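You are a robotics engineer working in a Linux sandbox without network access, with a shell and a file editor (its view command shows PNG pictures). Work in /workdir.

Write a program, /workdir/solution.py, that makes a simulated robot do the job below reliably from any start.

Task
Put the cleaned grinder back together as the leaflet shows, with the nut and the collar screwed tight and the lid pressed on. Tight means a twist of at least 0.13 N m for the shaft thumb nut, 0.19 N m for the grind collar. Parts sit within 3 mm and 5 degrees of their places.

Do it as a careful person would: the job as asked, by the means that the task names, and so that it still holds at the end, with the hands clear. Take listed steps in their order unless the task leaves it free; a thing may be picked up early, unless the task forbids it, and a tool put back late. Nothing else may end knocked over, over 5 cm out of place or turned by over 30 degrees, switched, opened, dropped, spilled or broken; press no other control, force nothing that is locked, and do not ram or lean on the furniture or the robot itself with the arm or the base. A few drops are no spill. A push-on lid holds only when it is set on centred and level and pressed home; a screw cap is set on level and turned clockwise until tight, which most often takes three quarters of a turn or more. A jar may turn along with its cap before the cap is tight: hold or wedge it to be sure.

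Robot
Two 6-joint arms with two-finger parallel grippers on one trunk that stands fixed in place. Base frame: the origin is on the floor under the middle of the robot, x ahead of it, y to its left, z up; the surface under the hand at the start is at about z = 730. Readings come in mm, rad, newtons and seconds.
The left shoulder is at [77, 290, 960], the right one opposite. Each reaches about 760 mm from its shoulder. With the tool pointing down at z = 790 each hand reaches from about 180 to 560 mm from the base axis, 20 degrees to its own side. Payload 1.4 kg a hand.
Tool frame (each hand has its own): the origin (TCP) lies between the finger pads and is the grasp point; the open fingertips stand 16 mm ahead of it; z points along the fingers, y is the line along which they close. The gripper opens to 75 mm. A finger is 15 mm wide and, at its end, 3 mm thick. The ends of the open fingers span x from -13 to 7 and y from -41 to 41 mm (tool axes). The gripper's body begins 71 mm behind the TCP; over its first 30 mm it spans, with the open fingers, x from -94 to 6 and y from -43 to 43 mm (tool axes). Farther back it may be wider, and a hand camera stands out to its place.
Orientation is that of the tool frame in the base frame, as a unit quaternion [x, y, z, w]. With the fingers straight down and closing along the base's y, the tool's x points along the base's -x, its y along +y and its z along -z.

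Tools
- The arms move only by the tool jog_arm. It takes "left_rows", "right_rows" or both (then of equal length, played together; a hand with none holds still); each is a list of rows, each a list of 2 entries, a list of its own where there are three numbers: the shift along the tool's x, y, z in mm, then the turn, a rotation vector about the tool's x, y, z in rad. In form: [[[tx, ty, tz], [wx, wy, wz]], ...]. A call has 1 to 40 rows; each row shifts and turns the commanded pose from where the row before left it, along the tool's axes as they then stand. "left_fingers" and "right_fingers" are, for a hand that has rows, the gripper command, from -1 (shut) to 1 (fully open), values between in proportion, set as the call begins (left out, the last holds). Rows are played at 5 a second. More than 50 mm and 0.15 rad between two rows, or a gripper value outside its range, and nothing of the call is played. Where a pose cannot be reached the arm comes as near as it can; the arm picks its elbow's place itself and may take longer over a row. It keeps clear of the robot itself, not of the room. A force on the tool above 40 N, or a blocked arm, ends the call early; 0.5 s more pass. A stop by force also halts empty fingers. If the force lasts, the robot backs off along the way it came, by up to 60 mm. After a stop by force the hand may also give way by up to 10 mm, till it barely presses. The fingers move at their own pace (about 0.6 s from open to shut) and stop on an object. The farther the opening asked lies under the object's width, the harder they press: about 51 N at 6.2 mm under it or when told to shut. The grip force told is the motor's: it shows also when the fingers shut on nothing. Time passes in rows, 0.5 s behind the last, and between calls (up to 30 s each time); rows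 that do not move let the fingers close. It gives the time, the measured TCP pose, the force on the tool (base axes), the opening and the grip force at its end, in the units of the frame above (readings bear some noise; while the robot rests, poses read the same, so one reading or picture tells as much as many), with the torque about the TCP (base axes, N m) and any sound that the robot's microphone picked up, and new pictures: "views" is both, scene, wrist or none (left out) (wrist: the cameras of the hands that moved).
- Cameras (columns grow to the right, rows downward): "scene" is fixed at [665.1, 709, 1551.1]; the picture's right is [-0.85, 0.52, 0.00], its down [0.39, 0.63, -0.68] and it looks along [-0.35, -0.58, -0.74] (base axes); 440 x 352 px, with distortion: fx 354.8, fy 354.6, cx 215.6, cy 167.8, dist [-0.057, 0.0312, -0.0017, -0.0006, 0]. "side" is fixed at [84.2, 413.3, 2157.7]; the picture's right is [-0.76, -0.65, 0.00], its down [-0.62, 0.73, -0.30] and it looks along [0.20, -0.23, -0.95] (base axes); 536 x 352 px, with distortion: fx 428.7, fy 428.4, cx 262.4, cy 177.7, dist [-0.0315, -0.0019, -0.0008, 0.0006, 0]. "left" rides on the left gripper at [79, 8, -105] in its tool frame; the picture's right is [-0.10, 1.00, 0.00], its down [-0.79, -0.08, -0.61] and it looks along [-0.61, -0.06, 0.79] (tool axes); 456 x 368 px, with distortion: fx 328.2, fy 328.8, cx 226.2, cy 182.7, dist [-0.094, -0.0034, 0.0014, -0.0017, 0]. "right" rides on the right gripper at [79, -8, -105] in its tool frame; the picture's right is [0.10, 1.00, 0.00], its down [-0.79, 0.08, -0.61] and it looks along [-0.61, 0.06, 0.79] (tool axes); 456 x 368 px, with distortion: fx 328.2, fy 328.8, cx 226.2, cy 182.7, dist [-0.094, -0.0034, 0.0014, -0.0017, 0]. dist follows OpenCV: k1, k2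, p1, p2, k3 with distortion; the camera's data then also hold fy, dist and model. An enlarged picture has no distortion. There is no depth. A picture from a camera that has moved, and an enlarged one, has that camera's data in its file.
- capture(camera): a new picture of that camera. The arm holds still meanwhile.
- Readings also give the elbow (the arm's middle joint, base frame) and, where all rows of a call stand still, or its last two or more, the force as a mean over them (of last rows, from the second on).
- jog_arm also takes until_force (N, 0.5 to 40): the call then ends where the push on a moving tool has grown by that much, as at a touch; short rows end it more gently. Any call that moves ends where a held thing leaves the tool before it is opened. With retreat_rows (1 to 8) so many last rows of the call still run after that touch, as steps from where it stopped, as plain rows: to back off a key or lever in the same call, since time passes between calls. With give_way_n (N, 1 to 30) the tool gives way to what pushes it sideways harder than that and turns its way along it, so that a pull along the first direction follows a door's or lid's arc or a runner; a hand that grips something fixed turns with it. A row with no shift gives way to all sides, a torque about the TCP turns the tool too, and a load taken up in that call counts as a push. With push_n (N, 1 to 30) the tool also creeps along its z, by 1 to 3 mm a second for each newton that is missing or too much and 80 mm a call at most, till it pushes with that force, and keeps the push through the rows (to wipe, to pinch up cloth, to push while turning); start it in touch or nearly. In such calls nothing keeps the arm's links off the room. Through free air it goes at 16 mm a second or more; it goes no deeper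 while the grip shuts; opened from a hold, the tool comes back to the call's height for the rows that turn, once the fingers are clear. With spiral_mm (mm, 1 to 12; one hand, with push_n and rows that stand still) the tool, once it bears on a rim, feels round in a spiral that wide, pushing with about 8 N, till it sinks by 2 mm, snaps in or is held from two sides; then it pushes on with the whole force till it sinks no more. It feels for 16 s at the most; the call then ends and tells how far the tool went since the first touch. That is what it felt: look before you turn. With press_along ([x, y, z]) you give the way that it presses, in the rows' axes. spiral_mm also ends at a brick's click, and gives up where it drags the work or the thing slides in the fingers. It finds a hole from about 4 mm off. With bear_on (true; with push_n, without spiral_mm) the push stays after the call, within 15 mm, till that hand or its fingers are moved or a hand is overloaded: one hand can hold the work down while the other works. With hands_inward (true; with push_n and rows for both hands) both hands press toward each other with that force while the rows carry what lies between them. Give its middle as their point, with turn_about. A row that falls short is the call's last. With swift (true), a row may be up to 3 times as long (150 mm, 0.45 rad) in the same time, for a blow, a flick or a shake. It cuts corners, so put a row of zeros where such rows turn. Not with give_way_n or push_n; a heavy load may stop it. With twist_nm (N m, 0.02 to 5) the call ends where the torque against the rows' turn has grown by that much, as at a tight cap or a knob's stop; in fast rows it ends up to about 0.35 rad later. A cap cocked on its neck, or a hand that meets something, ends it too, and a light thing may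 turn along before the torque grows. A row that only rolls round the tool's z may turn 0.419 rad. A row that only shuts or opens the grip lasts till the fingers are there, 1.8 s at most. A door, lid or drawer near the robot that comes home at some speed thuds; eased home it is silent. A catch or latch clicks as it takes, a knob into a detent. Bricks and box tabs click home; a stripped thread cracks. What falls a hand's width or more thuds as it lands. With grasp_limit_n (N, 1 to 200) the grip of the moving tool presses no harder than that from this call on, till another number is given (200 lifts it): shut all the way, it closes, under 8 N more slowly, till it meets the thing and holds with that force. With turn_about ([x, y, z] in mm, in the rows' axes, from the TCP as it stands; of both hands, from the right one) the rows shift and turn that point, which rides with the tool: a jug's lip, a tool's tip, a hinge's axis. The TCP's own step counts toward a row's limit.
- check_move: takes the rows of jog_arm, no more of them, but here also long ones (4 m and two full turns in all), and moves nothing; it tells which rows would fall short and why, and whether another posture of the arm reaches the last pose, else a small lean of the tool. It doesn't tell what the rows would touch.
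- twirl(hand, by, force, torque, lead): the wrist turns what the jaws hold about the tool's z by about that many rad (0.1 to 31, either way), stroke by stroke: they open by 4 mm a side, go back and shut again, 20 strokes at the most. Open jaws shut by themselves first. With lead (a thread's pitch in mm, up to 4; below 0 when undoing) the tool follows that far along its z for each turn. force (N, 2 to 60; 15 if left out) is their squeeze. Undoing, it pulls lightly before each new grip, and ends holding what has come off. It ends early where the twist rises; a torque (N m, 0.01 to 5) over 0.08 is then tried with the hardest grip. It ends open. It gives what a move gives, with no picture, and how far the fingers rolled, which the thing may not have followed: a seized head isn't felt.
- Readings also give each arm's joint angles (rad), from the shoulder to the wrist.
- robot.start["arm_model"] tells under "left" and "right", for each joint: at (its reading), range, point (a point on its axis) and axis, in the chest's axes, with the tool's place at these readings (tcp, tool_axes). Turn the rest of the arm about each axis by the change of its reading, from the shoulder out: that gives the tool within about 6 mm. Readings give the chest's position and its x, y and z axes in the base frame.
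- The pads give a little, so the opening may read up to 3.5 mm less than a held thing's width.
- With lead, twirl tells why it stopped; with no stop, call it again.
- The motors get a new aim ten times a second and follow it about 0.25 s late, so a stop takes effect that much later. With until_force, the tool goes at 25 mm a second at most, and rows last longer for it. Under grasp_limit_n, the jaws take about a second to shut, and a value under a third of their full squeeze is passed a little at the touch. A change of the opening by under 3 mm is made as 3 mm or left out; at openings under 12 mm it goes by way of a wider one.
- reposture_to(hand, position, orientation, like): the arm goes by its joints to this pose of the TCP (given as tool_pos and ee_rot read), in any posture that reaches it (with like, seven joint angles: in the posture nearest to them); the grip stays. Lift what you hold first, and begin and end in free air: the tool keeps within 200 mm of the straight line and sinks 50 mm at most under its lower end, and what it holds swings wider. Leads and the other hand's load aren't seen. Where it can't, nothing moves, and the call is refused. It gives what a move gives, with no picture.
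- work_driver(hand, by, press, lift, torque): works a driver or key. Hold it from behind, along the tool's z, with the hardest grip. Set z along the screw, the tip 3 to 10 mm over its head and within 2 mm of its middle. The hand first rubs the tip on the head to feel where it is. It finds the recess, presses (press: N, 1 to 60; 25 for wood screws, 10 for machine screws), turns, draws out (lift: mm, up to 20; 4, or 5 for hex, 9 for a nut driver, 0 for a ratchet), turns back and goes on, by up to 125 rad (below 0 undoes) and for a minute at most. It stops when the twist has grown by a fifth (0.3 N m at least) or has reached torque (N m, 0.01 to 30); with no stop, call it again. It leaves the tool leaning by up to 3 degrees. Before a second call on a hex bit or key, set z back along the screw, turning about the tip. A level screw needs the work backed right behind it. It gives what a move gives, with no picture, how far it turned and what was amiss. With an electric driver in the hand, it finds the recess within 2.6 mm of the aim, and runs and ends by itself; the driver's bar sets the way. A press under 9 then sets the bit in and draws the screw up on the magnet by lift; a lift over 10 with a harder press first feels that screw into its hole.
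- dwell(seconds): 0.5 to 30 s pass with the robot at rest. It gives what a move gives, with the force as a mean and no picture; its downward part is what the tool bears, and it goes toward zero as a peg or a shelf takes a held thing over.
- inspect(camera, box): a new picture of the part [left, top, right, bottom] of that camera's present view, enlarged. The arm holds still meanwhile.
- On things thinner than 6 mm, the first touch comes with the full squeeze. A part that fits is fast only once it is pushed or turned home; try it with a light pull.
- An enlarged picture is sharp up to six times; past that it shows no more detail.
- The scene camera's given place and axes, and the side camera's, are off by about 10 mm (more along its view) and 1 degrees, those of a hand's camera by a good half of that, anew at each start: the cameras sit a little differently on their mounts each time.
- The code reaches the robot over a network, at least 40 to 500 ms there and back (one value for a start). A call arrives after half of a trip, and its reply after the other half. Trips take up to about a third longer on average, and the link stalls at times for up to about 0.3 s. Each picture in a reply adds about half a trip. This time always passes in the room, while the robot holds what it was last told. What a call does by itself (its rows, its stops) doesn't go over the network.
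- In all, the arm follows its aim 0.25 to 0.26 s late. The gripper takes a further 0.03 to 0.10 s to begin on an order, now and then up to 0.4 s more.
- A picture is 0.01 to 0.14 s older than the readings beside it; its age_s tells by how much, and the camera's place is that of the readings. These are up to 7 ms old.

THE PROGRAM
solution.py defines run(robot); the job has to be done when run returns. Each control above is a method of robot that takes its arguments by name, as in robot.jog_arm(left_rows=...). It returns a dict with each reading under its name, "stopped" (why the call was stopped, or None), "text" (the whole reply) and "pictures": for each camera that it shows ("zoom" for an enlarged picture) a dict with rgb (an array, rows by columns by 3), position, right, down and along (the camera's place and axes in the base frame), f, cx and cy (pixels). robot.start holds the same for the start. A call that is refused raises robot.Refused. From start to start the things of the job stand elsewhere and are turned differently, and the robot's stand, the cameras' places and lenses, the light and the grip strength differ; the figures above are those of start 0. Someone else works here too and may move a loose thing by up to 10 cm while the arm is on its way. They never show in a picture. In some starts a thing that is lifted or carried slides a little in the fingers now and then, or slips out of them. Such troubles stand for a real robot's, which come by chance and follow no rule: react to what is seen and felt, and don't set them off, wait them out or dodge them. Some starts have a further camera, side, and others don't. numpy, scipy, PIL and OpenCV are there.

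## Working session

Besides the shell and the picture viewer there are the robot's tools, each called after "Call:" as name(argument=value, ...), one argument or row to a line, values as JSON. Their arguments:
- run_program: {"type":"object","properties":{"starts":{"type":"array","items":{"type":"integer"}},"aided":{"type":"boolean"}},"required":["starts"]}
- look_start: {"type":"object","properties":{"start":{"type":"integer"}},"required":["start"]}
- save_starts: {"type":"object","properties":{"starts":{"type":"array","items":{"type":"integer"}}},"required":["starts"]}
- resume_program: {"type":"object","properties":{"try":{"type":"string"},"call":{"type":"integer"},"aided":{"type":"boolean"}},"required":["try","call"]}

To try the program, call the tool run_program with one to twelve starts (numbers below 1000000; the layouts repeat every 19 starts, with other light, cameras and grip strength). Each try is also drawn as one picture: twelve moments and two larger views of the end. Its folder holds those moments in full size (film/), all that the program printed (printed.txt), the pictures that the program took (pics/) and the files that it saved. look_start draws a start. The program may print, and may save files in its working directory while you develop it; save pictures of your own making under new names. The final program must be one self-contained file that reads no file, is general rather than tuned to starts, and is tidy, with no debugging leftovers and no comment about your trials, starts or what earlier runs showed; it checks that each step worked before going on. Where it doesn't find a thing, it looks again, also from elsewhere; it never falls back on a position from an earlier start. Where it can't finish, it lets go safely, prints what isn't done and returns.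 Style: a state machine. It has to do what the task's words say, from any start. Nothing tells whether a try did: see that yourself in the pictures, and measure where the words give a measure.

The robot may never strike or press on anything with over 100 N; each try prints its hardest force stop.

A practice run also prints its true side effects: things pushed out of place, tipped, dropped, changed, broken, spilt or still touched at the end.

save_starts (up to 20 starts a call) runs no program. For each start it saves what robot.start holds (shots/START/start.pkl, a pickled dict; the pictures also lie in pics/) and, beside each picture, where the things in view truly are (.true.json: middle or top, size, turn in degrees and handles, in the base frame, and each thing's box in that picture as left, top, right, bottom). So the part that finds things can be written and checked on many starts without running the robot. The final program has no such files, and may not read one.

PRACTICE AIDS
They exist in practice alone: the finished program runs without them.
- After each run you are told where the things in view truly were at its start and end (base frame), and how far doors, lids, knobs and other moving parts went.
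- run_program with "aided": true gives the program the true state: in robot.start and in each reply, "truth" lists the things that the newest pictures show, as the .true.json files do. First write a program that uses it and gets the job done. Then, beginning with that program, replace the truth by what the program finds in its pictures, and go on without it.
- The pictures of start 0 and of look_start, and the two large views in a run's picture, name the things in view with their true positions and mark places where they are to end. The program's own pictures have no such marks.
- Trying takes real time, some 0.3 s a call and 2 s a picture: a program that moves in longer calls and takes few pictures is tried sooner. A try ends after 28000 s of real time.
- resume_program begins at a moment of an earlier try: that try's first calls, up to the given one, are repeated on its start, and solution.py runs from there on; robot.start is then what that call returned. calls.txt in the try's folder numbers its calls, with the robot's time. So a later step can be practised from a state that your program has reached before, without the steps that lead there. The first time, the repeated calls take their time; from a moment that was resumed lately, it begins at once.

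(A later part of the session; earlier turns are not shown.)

View /workdir/tmp/a.png

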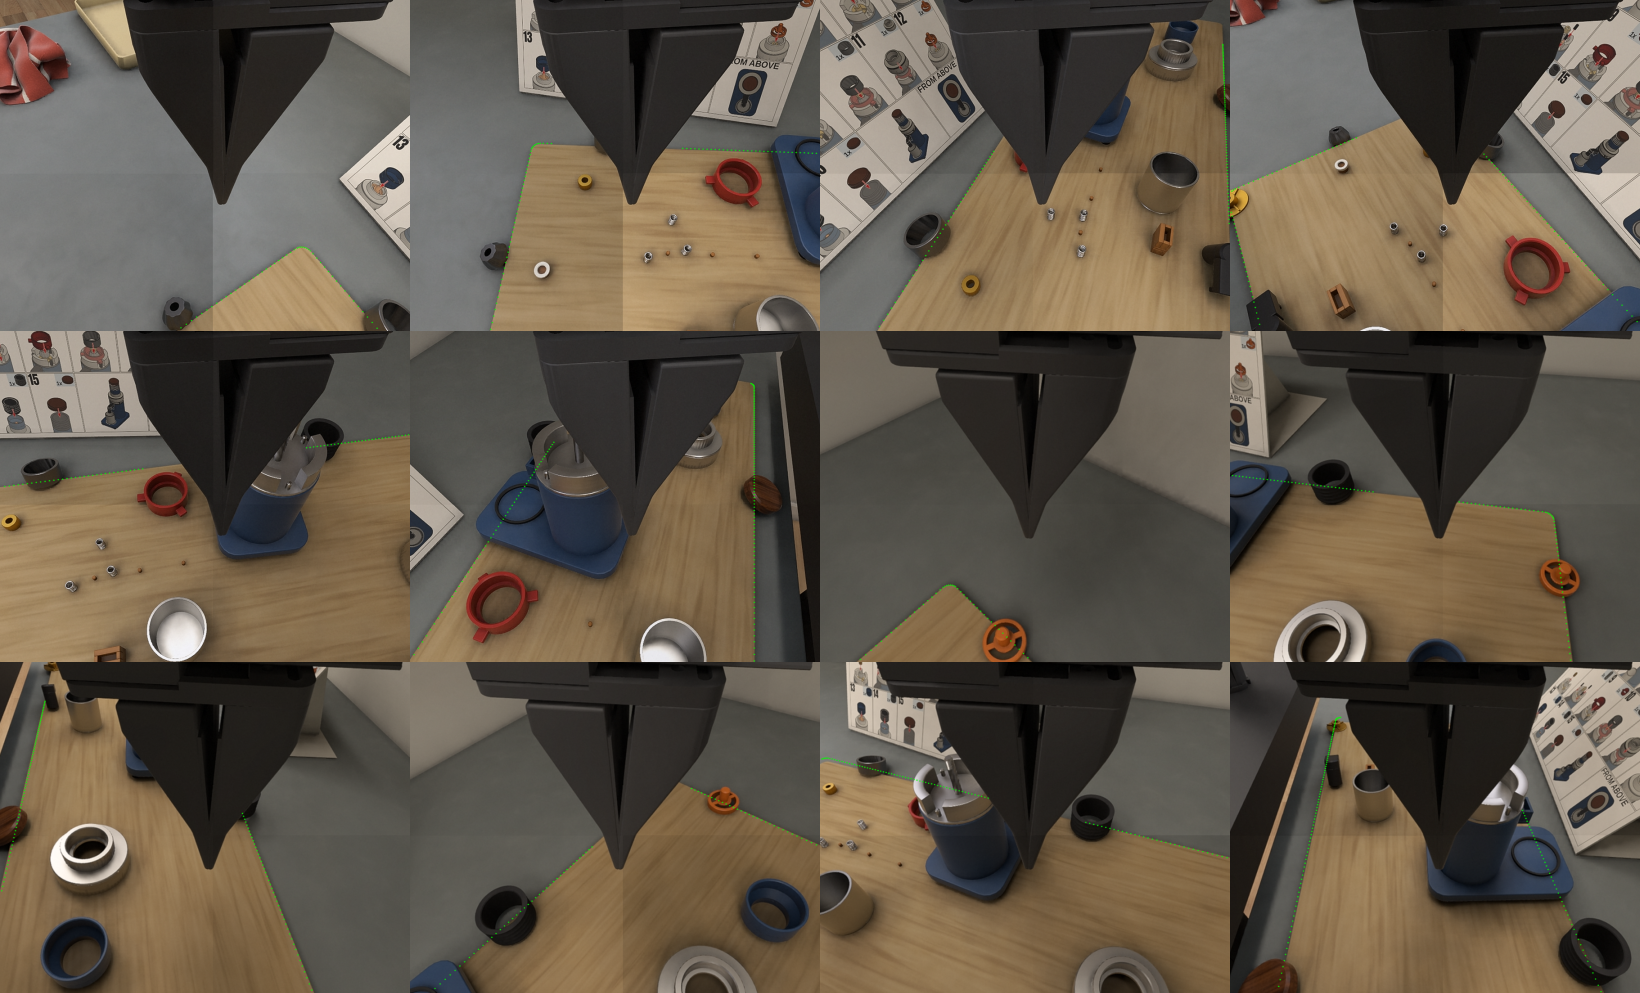

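```bash
cd /workdir; ls; ls src dev; wc -l src/*.py; cat src/a_geom.py src/b_shape.py src/c_models.py
```

```text
__pycache__
bak
dev
pics
runs
shots
solution.py
src
start0
tmp
truth_all.txt
dev:
base0.py
build.sh
crop.py
dbg.py
e_asm.py
e_body.py
e_common.py
e_creep.py
e_fric.py
e_glide.py
e_nut.py
e_self.py
e_sink.py
e_survey.py
ed.py
kin0.py
load.py
m_body.py
m_body2.py
m_body3.py
m_body4.py
m_cal.py
m_cal2.py
m_cal3.py
m_cal4.py
m_chute.py
m_fing.py
m_fing2.py
m_fing3.py
m_fing4.py
m_k.py
m_one.py
m_parts.py
m_self.py
m_self2.py
m_sp.py
m_tri.py
meas.py
mont.py
o_board.py
o_cover.py
o_feas.py
o_spring.py
off.py
plotlay.py
sheet.py
showlog.py
sv.py
t.py
truth.py
wrap0.py
x0.py

src:
a_geom.py
b_shape.py
c_models.py
d_vision.py
e_belief.py
f_arm.py
g_room.py
h_bench.py
i_skills.py
j_fasten.py
k_find.py
  173 src/a_geom.py
  188 src/b_shape.py
  169 src/c_models.py
  216 src/d_vision.py
  127 src/e_belief.py
  272 src/f_arm.py
   86 src/g_room.py
  184 src/h_bench.py
  306 src/i_skills.py
  159 src/j_fasten.py
   73 src/k_find.py
 1953 total
"""Put the cleaned coffee grinder back together as its leaflet shows.

Lengths are in mm and angles in rad.  Poses are 4 x 4 matrices in the base frame.
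"""
import copy
import functools
import itertools
import math
from dataclasses import dataclass

import cv2
import numpy as np
from scipy import linalg, ndimage
from scipy.spatial import ConvexHull
from scipy.spatial.distance import cdist
from scipy.spatial.transform import Rotation

UP = np.array([0.0, 0.0, 1.0])
DEG = math.pi / 180
RANDOM = np.random.default_rng(1)


# ---------------------------------------------------------------- geometry

def rotation(vector):
    return cv2.Rodrigues(np.array(vector, float))[0]


def rotvec(matrix):
    return Rotation.from_matrix(matrix[:3, :3]).as_rotvec()


def pose(turn=None, place=(0, 0, 0)):
    result = np.eye(4)
    if turn is not None:
        result[:3, :3] = turn
    result[:3, 3] = place
    return result


def shift(x=0.0, y=0.0, z=0.0):
    return pose(None, (x, y, z))


def spin(x=0.0, y=0.0, z=0.0):
    return pose(rotation((x, y, z)))


def twist(six):
    """The pose of a shift (first three numbers) and a rotation vector (last three)."""
    return pose(rotation(six[3:6]), six[:3])


def inverse(frame):
    return pose(frame[:3, :3].T, -frame[:3, :3].T @ frame[:3, 3])


def apply(frame, points):
    return np.asarray(points, float) @ frame[:3, :3].T + frame[:3, 3]


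def norm(vector):
    return float(np.linalg.norm(vector))


def unit(vector):
    vector = np.asarray(vector, float)
    return vector / np.maximum(np.linalg.norm(vector, axis=-1, keepdims=True), 1e-12)


def wrap(angle, period=2 * math.pi):
    return (angle + period / 2) % period - period / 2


def angle_between(a, b):
    return math.atan2(norm(np.cross(a, b)), float(np.dot(a, b)))


def swing(a, b):
    """The least rotation that takes direction a to direction b."""
    axis = np.cross(a, b)
    if norm(axis) < 1e-9:
        axis = np.cross(a, np.roll(a, 1) + (0.1, 0.2, 0.3))
    return rotation(unit(axis) * angle_between(a, b))


def heading(vector):
    return math.atan2(vector[1], vector[0])


def between(a, b, share):
    return pose(a[:3, :3] @ rotation(share * rotvec(a[:3, :3].T @ b[:3, :3])),
                a[:3, 3] + share * (b[:3, 3] - a[:3, 3]))


def gap_between(a, b):
    """Distance and angle from one pose to another."""
    return norm(a[:3, 3] - b[:3, 3]), norm(rotvec(a[:3, :3].T @ b[:3, :3]))


def hand_down(place, yaw=0.0, pitch=0.0):
    """Tool pose with the fingers down, the camera looking toward yaw, the tips leaning that way by pitch."""
    return shift(*place) @ spin(z=yaw) @ spin(y=math.pi - pitch)


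# ---------------------------------------------------------------- arm kinematics

class Chain:
    """Forward and inverse kinematics of one arm, from the model that the robot tells."""

    JOINTS = [0, 1, 3, 4, 5, 6]
    REST = np.array([0, 0, math.pi / 2, 0, math.pi / 2, 0])

    def __init__(self, model, chest):
        points = np.array(model["point"], float)[self.JOINTS] + chest
        axes = unit(np.array(model["axis"], float)[self.JOINTS])
        tool = pose(np.array(model["tool_axes"]).T, np.array(model["tcp"]) + chest)
        self.points, self.axes, self.tool = points, axes, tool
        points, axes, tool = self.links(2 * self.REST - np.array(model["at"])[self.JOINTS])
        self.points, self.axes = points, np.round(axes)
        self.points[:, 1] = points[0, 1]
        self.tool = pose(np.round(tool[:3, :3]), (tool[0, 3], points[0, 1], tool[2, 3]))
        self.limits = np.array(model["range"])[self.JOINTS]
        self.base = self.points[0]
        wrist = np.array([points[4, 0], self.base[1], points[5, 2]])
        self.wrist = apply(inverse(self.tool), wrist)
        self.upper = norm(self.points[2] - self.points[1])
        fore = self.points[3] - self.points[2]
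        self.fore, self.crook = norm(fore), math.atan2(fore[2], fore[0])
        self.stub = wrist[0] - self.points[3, 0]

    def links(self, q):
        """Points and axes of the joints, and the tool's pose."""
        frame = np.eye(4)
        points, axes = np.zeros((6, 3)), np.zeros((6, 3))
        for i in range(6):
            points[i], axes[i] = apply(frame, self.points[i]), frame[:3, :3] @ self.axes[i]
            turn = rotation(self.axes[i] * (q[i] - self.REST[i]))
            frame = frame @ pose(turn, self.points[i] - turn @ self.points[i])
        return points, axes, frame @ self.tool

    def forward(self, q):
        return self.links(q)[2]

    def solve(self, tool):
        """Joint angles, elbow up, for a tool pose; None out of reach.  Limits are not checked."""
        wrist = apply(tool, self.wrist)
        azimuth = heading(wrist - self.base)
        out = np.array([math.cos(azimuth), math.sin(azimuth), 0])
        side = np.array([-out[1], out[0], 0])
        along = tool[:3, 2]
        dip = math.atan2(-along[2], along @ out)
        reach = (wrist - self.base) @ out - (self.points[1, 0] - self.base[0]) - self.stub * math.cos(dip)
        rise = wrist[2] - self.points[1, 2] + self.stub * math.sin(dip)
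        cosine = (reach ** 2 + rise ** 2 - self.upper ** 2 - self.fore ** 2) / (2 * self.upper * self.fore)
        if abs(cosine) > 1:
            return None
        bend = math.acos(cosine)
        shoulder = math.atan2(reach, rise) - math.atan2(self.fore * math.sin(bend),
                                                        self.upper + self.fore * math.cos(bend))
        elbow = bend + self.crook
        knuckle = out * math.sin(dip) + UP * math.cos(dip)
        roll = math.atan2(-tool[:3, 0] @ np.cross(along, knuckle), -tool[:3, 0] @ knuckle)
        return np.array([azimuth * self.axes[0, 2], shoulder, elbow, dip - shoulder - elbow + math.pi / 2,
                         math.pi / 2 + math.asin(np.clip(along @ side, -1, 1)) * self.axes[4, 2],
                         roll * self.axes[5, 0]])

    def slack(self, q):
        """How far the joints stay from their limits and the elbow from being straight."""
        if q is None:
            return -1.0
        return float(min((q - self.limits[:, 0]).min(), (self.limits[:, 1] - q).min(),
                         (q[2] - self.crook - 0.2) / 2))


# ---------------------------------------------------------------- solid models

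def polygon_distance(outline, points):
    """Signed distance of plane points from a polygon, below zero inside."""
    a, b = outline, np.roll(outline, -1, axis=0)
    nearest = np.full(points.shape[:-1], np.inf)
    inside = np.zeros(points.shape[:-1], bool)
    for p, q in zip(a, b):
        along, rel = q - p, points - p
        share = np.clip(rel @ along / max(along @ along, 1e-12), 0, 1)
        nearest = np.minimum(nearest, np.linalg.norm(rel - share[..., None] * along, axis=-1))
        if along[1]:
            inside ^= ((p[1] > points[..., 1]) != (q[1] > points[..., 1])) & \
                      (rel[..., 0] < rel[..., 1] * along[0] / along[1])
    return np.where(inside, -nearest, nearest)


def beyond(points, low, high):
    """How far points lie outside a box along one of its axes."""
    apart = np.abs(points - (low + high) / 2) - (high - low) / 2
    return np.maximum(np.maximum(apart[:, 0], apart[:, 1]), apart[:, 2])


class Section:
    """A polygon's signed distance, as a table."""

    BORDER = 6.0

    def __init__(self, outline):
        self.outline = np.array(outline, float)
        self.low = self.outline.min(axis=0) - self.BORDER
        self.high = self.outline.max(axis=0) + self.BORDER
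        self.cell, self.table = max(0.25, math.sqrt(np.prod(self.high - self.low)) / 400), None

    def distance(self, a, b):
        if self.table is None:
            axes = [np.arange(lo, hi + self.cell, self.cell) for lo, hi in zip(self.low, self.high)]
            self.table = polygon_distance(self.outline, np.stack(np.meshgrid(*axes, indexing="ij"), -1))
        near_a, near_b = np.clip(a, self.low[0], self.high[0]), np.clip(b, self.low[1], self.high[1])
        rows = ((near_a - self.low[0]) / self.cell + 0.5).astype(int)
        columns = ((near_b - self.low[1]) / self.cell + 0.5).astype(int)
        return self.table[rows, columns] + np.hypot(a - near_a, b - near_b)


class Shape:
    """A rigid thing: solids for hiding and colliding, and edges that show in pictures.

    It looks the same after a turn by `period` about its z; 0 stands for any turn.
    """

    def __init__(self, spacing=1.5, period=0.0):
        self.spacing, self.period = spacing, period
        self.solids, self.flanks = [], []
        self.points, self.tangents = np.zeros((0, 3)), np.zeros((0, 3))
        self.low, self.high = np.full(3, np.inf), np.full(3, -np.inf)

    def solid(self, distance, low, high):
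        self.solids.append((distance, np.array(low, float), np.array(high, float)))
        self.low, self.high = np.minimum(self.low, low), np.maximum(self.high, high)

    def edge(self, points, tangents):
        self.points = np.vstack([self.points, points])
        self.tangents = np.vstack([self.tangents, unit(tangents)])

    def count(self, length):
        return max(2, round(length / self.spacing))

    def line(self, start, end):
        start, end = np.array(start, float), np.array(end, float)
        n = self.count(norm(end - start))
        self.edge(start + (np.arange(n)[:, None] + 0.5) / n * (end - start), np.tile(end - start, (n, 1)))

    def circle(self, radius, z, centre=(0, 0), arc=(0, 2 * math.pi)):
        n = self.count(max(radius, 4) * (arc[1] - arc[0]))
        angles = arc[0] + (np.arange(n) + 0.5) / n * (arc[1] - arc[0])
        c, s = np.cos(angles), np.sin(angles)
        self.edge(np.c_[centre[0] + radius * c, centre[1] + radius * s, np.full(n, z)], np.c_[-s, c, 0 * c])

    def fluted(self, radius, depth, lobes, z, phase=0.0):
        n = self.count(2 * math.pi * radius)
        angles = np.arange(n) / n * 2 * math.pi
        radii = radius + depth * np.cos(lobes * angles + phase)
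        points = np.c_[radii * np.cos(angles), radii * np.sin(angles), np.full(n, z)]
        self.edge(points, np.roll(points, -1, axis=0) - np.roll(points, 1, axis=0))

    def lathe(self, profile, rims=(), sides=(), centre=(0, 0), arc=(0, 2 * math.pi)):
        """A turned solid.  Rims are the profile's corners that show, sides the stretches that give an outline."""
        section = Section([(r if r else -20, z) for r, z in profile])
        middle, half = (arc[0] + arc[1]) / 2, (arc[1] - arc[0]) / 2

        def distance(p):
            x, y = p[..., 0] - centre[0], p[..., 1] - centre[1]
            radius = np.hypot(x, y)
            result = section.distance(radius, p[..., 2])
            if half < 3.14:
                aside = np.abs(wrap(np.arctan2(y, x) - middle)) - half
                aside = radius * np.sin(np.clip(aside, -1.5, 1.5))
                result = np.where((result > 0) & (aside > 0), np.hypot(result, aside), np.maximum(result, aside))
            return result

        extent = [(centre[0] + r * math.cos(angle), centre[1] + r * math.sin(angle), z)
                  for r, z in profile for angle in np.linspace(*arc, 49)]
        self.solid(distance, np.min(extent, axis=0), np.max(extent, axis=0))
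        for i in rims:
            self.circle(*profile[i], centre, arc)
        for i in sides:
            self.flanks.append((np.array(centre, float), profile[i], profile[i + 1], middle, half))

    def prism(self, outline, foot, top, frame=np.eye(4), levels=(), corners=()):
        """An outline drawn up along z; it shows at the given levels and upright at the given corners."""
        section, back = Section(outline), inverse(frame)

        def distance(p):
            p = apply(back, p)
            flat = section.distance(p[..., 0], p[..., 1])
            rise = np.maximum(foot - p[..., 2], p[..., 2] - top)
            return np.where((flat > 0) & (rise > 0), np.hypot(flat, rise), np.maximum(flat, rise))

        ends = apply(frame, [(x, y, z) for x, y in outline for z in (foot, top)])
        self.solid(distance, ends.min(axis=0), ends.max(axis=0))
        for z in levels:
            for a, b in zip(outline, list(outline[1:]) + [outline[0]]):
                self.line(*apply(frame, [(*a, z), (*b, z)]))
        for i in corners:
            self.line(*apply(frame, [(*outline[i], foot), (*outline[i], top)]))

    def box(self, xs, ys, zs, frame=np.eye(4), shown=True):
        outline = [(xs[0], ys[0]), (xs[1], ys[0]), (xs[1], ys[1]), (xs[0], ys[1])]
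        self.prism(outline, *zs, frame, zs if shown else (), range(4) if shown else ())

    def hull(self, corners):
        """The convex solid with these corners."""
        planes = np.unique(ConvexHull(corners).equations.round(6), axis=0)
        self.solid(lambda p: (p @ planes[:, :3].T + planes[:, 3]).max(axis=-1),
                   np.min(corners, axis=0), np.max(corners, axis=0))

    def path(self, corners):
        for start, end in zip(corners, corners[1:]):
            self.line(start, end)

    def distance(self, points, within=6.0):
        """Signed distance of points from the thing, cut off at `within`: one number, or one for each point."""
        result = np.zeros(len(points)) + within
        near = np.nonzero(beyond(points, self.low, self.high) < result)[0]
        points = points[near]
        for distance, low, high in self.solids if len(near) else ():
            close = beyond(points, low, high) < np.maximum(result[near], 0)
            if close.any():
                result[near[close]] = np.minimum(result[near[close]], distance(points[close]))
        return result

    def edges_from(self, eye):
        """Points and tangents of the edges and of the outline seen from a place."""
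        points, tangents = [self.points], [self.tangents]
        for centre, (r0, z0), (r1, z1), middle, half in self.flanks:
            away = eye[:2] - centre
            cosine = (r0 + (r1 - r0) / (z1 - z0) * (eye[2] - z0)) / max(norm(away), 1e-6)
            n = self.count(math.hypot(r1 - r0, z1 - z0))
            for sign in (-1, 1) if abs(cosine) < 0.95 else ():
                angle = heading(away) + sign * math.acos(cosine)
                if abs(wrap(angle - middle)) <= half:
                    out = np.array([math.cos(angle), math.sin(angle)])
                    start, end = np.append(centre + r0 * out, z0), np.append(centre + r1 * out, z1)
                    points.append(start + (np.arange(n)[:, None] + 0.5) / n * (end - start))
                    tangents.append(np.tile(unit(end - start), (n, 1)))
        return np.vstack(points), np.vstack(tangents)

    def hides(self, points, eye, margin=-0.3):
        """Which points the thing hides from a place; all in its own frame."""
        rays = eye - points
        lengths = np.linalg.norm(rays, axis=1)
        rays = rays / lengths[:, None]
        with np.errstate(divide="ignore", invalid="ignore"):
            a, b = (self.low - max(margin, 0) - points) / rays, (self.high + max(margin, 0) - points) / rays
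        enter = np.maximum(np.nanmax(np.minimum(a, b), axis=1), 0.3)
        leave = np.minimum(np.nanmin(np.maximum(a, b), axis=1), lengths)
        hidden = np.zeros(len(points), bool)
        live = np.nonzero(enter < leave)[0]
        travelled = enter[live]
        while len(live):
            room = self.distance(points[live] + travelled[:, None] * rays[live], 8.0) - margin
            hidden[live[room < 0]] = True
            travelled = travelled + np.maximum(room, 0.7)
            going = (room >= 0) & (travelled < leave[live])
            live, travelled = live[going], travelled[going]
        return hidden


# ---------------------------------------------------------------- the hand, the grinder and its parts

TABLE, BOARD = 730.0, 740.0
TURN = 2 * math.pi

# Sections of a finger: z, front x, back x, and from half the opening out: pad, front edge, back edge.
FINGER = np.array([(16.0, 6.95, -3.3, -0.57, 2.8, 2.8), (-10.55, 7.0, -27.85, 0.89, 7.65, 6.6),
                   (-34.0, 7.2, -49.5, 2.18, 17.15, 14.1), (-52.4, 7.45, -70.0, 3.2, 24.6, 21.0),
                   (-70.2, 7.9, -85.0, 4.2, 24.0, 21.0)])
HAND_BALLS = np.array([(x, y, z, 8) for x in np.linspace(-87, -1, 8) for y in np.linspace(-36, 36, 7) for z in (-78, -94)] +
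                      [(-44, 0, -115, 35), (-44, 0, -150, 35), (-85, 0, -118, 28),
                       (82, 0, -110, 28), (50, 0, -132, 16), (15, 0, -148, 16)], float)
# The hand as the robot's own check for collisions sees it.
COARSE_HAND = np.array([(x, side * y, z, r) for side in (1, -1) for x, y, z, r in (
    (-9, 39, 9, 19), (5, 56, -40, 12), (-20, 63, -70, 14), (-74, 52, -58, 19), (-35, 55, -31, 13),
    (-35, 5, -140, 37), (32, 5, -140, 17), (71, 13, -107, 17), (90, 16, -112, 13))], float)
PAD = np.array([0.5, 0.0, 13.0])


@functools.lru_cache(64)
def hand_shape(gap):
    """The gripper, with the edges that its own camera sees."""
    shape = Shape()
    for side in (1, -1):
        levels = [[(x, side * (gap / 2 + y), z) for x, y in ((front, pad), (front, thick), (back, thin), (back, pad))]
                  for z, front, back, pad, thick, thin in FINGER]
        for lower, upper in zip(levels, levels[1:]):
            shape.hull(lower + upper)
        shape.path([level[1] for level in levels])
        shape.path([level[3] for level in levels[:3]])
        shape.edge(np.linspace(levels[0][0], levels[0][1], 8)[1:-1], [(0, 1, 0)] * 6)
    shape.box((-96, 11), (-62, 62), (-101, -66), shown=False)
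    shape.lathe([(0, -200), (30, -200), (30, -101), (0, -101)], centre=(-44, 0))
    return shape


@functools.lru_cache(64)
def hand_balls(gap):
    """The gripper as balls (x, y, z, radius) for testing room; they grow with the distance from the tips."""
    balls = []
    for k, z in enumerate(np.r_[17, 14, 11, 8:-68:-3.5]):
        front, _, pad, thick, thin = (np.interp(-z, -FINGER[:, 0], FINGER[:, column]) for column in range(1, 6))
        back = z - 25.5
        inner = int((front - back) / (3.5 + 0.15 * (17 - z))) if k < 5 or k % 2 else 0
        for share in np.linspace(0, 1, 2 + inner):
            for y in (pad, thick + share * (thin - thick)):
                balls += [(front + share * (back - front), side * (gap / 2 + y), z, 0.03 * (17 - z)) for side in (1, -1)]
    return np.vstack([balls, HAND_BALLS])


def turned(profile, sides=(), rims=None, period=0.0):
    shape = Shape(1.0, period)
    shape.lathe(profile, [i for i, (r, _) in enumerate(profile) if r] if rims is None else rims, sides)
    return shape


def rounded(x, half_x, half_y, radius):
    """Outline of a rectangle with round corners whose middle is at (x, 0)."""
    return [(x + sx * (half_x - radius) + radius * math.cos(angle), sy * (half_y - radius) + radius * math.sin(angle))
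            for k, (sx, sy) in enumerate(((1, 1), (-1, 1), (-1, -1), (1, -1)))
            for angle in np.linspace(k, k + 1, 5) * TURN / 4]


SLOTS = [TURN / 6, TURN / 2, -TURN / 6]
BOARD_OUTLINE, BASE_OUTLINE = rounded(0, 160, 420, 12), rounded(38.7, 90, 55, 21.3)


def body_shape():
    """Origin under the shaft, x toward the cup."""
    shape = Shape(1.5, TURN)
    floor, top, inner, outer = 129.8, 150.0, 29.7, 39.7
    shape.lathe([(0, floor), (4, floor), (4, 172.6), (3, 174.3), (0, 174.3)], (1, 2, 3), (1,))
    wall = [(inner, floor), (inner, top), (outer, top), (outer, floor)]
    for slot in SLOTS:
        arc = (slot + 17 * DEG, slot + 103 * DEG)
        shape.lathe(wall, (0, 1, 2), (2,), arc=arc)
        for angle in arc:
            shape.path(apply(spin(z=angle), [(r, 0, z) for r, z in wall + wall[:1]]))
        shape.lathe([(0, floor), (2.23, floor), (2.23, 138.2), (1.26, 139.2), (0, 139.2)], (1, 3), (1,),
                    centre=(35 * math.cos(slot), 35 * math.sin(slot)))
    shape.lathe([(0, 23.6), (42.4, 23.6), (42.4, 126.1), (41.3, 127.5), (41.3, floor), (0, floor)], (1, 2, 3, 4), (1,))
    shape.box((39, 54.5), (-12, 12), (98.1, 115.9))
    shape.path([(x, y, 115.9) for x, y in ((45.5, -8.8), (51.9, -8.8), (51.9, 8.8), (45.5, 8.8), (45.5, -8.8))])
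    shape.lathe([(27.9, 23.6), (27.9, 25.6), (32.1, 25.6), (32.1, 23.6)], range(4), centre=(89.9, 0))
    shape.prism(BASE_OUTLINE, 9, 23.6, levels=(9, 23.6))
    shape.box((-40, 117), (-44, 44), (0, 9), shown=False)
    return shape


def chute_shape():
    """Origin in the spout's mouth, x away from the tower."""
    shape = turned([(8, 0), (11, 0), (11, 37.7), (9.2, 39.9), (0, 39.9), (0, 25), (8, 25)], (1,), (0, 1, 2), TURN)
    shape.circle(9.2, 39.9, arc=(-2.3, 2.3))
    shape.prism([(-6.3, -10.6), (-39.6, -10.6), (-39.6, 10.6), (-6.3, 10.6)], 26, 39.7, corners=range(4))
    for z in (26, 39.7):
        shape.path([(-6.3, -10.6, z), (-39.6, -10.6, z), (-39.6, 10.6, z), (-6.3, 10.6, z)])
    shape.box((-38.5, -33.5), (-8, 8), (13, 26))
    return shape


def sweeper_shape():
    shape = turned([(4.65, 0), (19.8, 0), (19.8, 2.45), (8.85, 2.45), (8.85, 12), (4.65, 12)], (3,), period=TURN / 3)
    for k in range(3):
        shape.box((8.85, 19.55), (-0.92, 0.92), (2.45, 5.2), spin(z=k * TURN / 3))
    return shape


def cone_shape():
    shape = turned([(4.55, 0), (14.3, 0), (9.7, 17.2), (4.55, 17.2)], (), (0, 3), TURN / 9)
    shape.fluted(14.9, 0.63, 9, 0.3, 3.13)
    shape.fluted(10.1, 0.43, 9, 17.2)
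    return shape


def carrier_shape():
    shape = turned([(21.3, 0), (29, 0), (29, 24), (26.1, 24), (25, 22.7), (25, 6.9), (21.3, 6.9)], (1,),
                   period=TURN / 3)
    for k in range(3):
        shape.box((28.5, 39.3), (-5.4, 5.4), (9.2, 12.8), spin(z=k * TURN / 3))
    return shape


def guard_shape():
    shape = turned([(17.55, 0.5), (21.5, 0.9), (21.5, 9.8), (17.55, 10)], (1,))
    shape.lathe([(0, 8.4), (10.8, 8.4), (10.8, 10), (6.3, 10), (6.3, 28.4), (4.9, 30), (0, 30)], range(1, 6), (3,))
    return shape


def board_shape():
    """Origin in the middle of its top, y along its length."""
    shape = Shape(6.0)
    shape.prism(BOARD_OUTLINE, TABLE - BOARD, 0, levels=(0,))
    return shape


def trunk_shape():
    """The robot's stand, in the base frame."""
    shape = Shape()
    shape.box((-200, 156), (-425, 425), (700, 850), shown=False)
    shape.box((-200, 30), (-60, 60), (700, 1600), shown=False)
    for y in (-300, 300):
        shape.lathe([(0, 850), (51, 850), (51, 1015), (0, 1015)], centre=(60, y))
    return shape


SHAPES = {
    "trunk": trunk_shape(),
    "board": board_shape(),
    "body": body_shape(),
    "cup": turned([(0, 0), (26.5, 0), (26.5, 58), (24.3, 58), (24.3, 3.4), (0, 3.4)], (1,)),
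    "chute": chute_shape(),
    "sweeper": sweeper_shape(),
    "cone": cone_shape(),
    "spacer": turned([(4.55, 0.2), (8.3, 0.2), (8.3, 3.8), (4.55, 3.8)], (1,)),
    "nut": turned([(4.25, 0), (9, 0), (8.85, 11.85), (4.25, 11.85)], (1,)),
    "spring": turned([(3.05, 0), (4.5, 0), (4.5, 14), (3.05, 14)], (1,)),
    "carrier": carrier_shape(),
    "ring": turned([(17, 0), (23.5, 0), (23.5, 22), (20.3, 22)], (1,), (1, 2, 3)),
    "collar": turned([(40.5, 0), (44, 0), (44, 23.2), (44, 25.3), (43.05, 26.4), (28.3, 26.4), (28.3, 45), (23.5, 45),
                      (22.6, 43.9), (22.6, 26.2), (18.9, 26.2), (18.9, 23.1), (40.5, 23.1)], (1, 5),
                     (0, 1, 2, 3, 4, 5, 6, 7, 8, 10, 11)),
    "guard": guard_shape(),
    "hopper": turned([(18.7, 0), (22, 0), (22, 7), (28.5, 7), (28.5, 36), (25.8, 36), (25.8, 22), (18.7, 11.7)],
                     (3,), (0, 1, 3, 4, 5, 7)),
    "bellows": turned([(22.5, 0), (25, 0), (25, 6), (27.8, 6), (28, 38), (22.5, 38)], (3,), (0, 1, 3, 4, 5)),
    "lid": turned([(0, 0), (22, 0), (22, 7), (28.5, 7), (28.5, 16), (26.5, 18), (0, 18)], (3,), (1, 3, 4, 5)),
}
```

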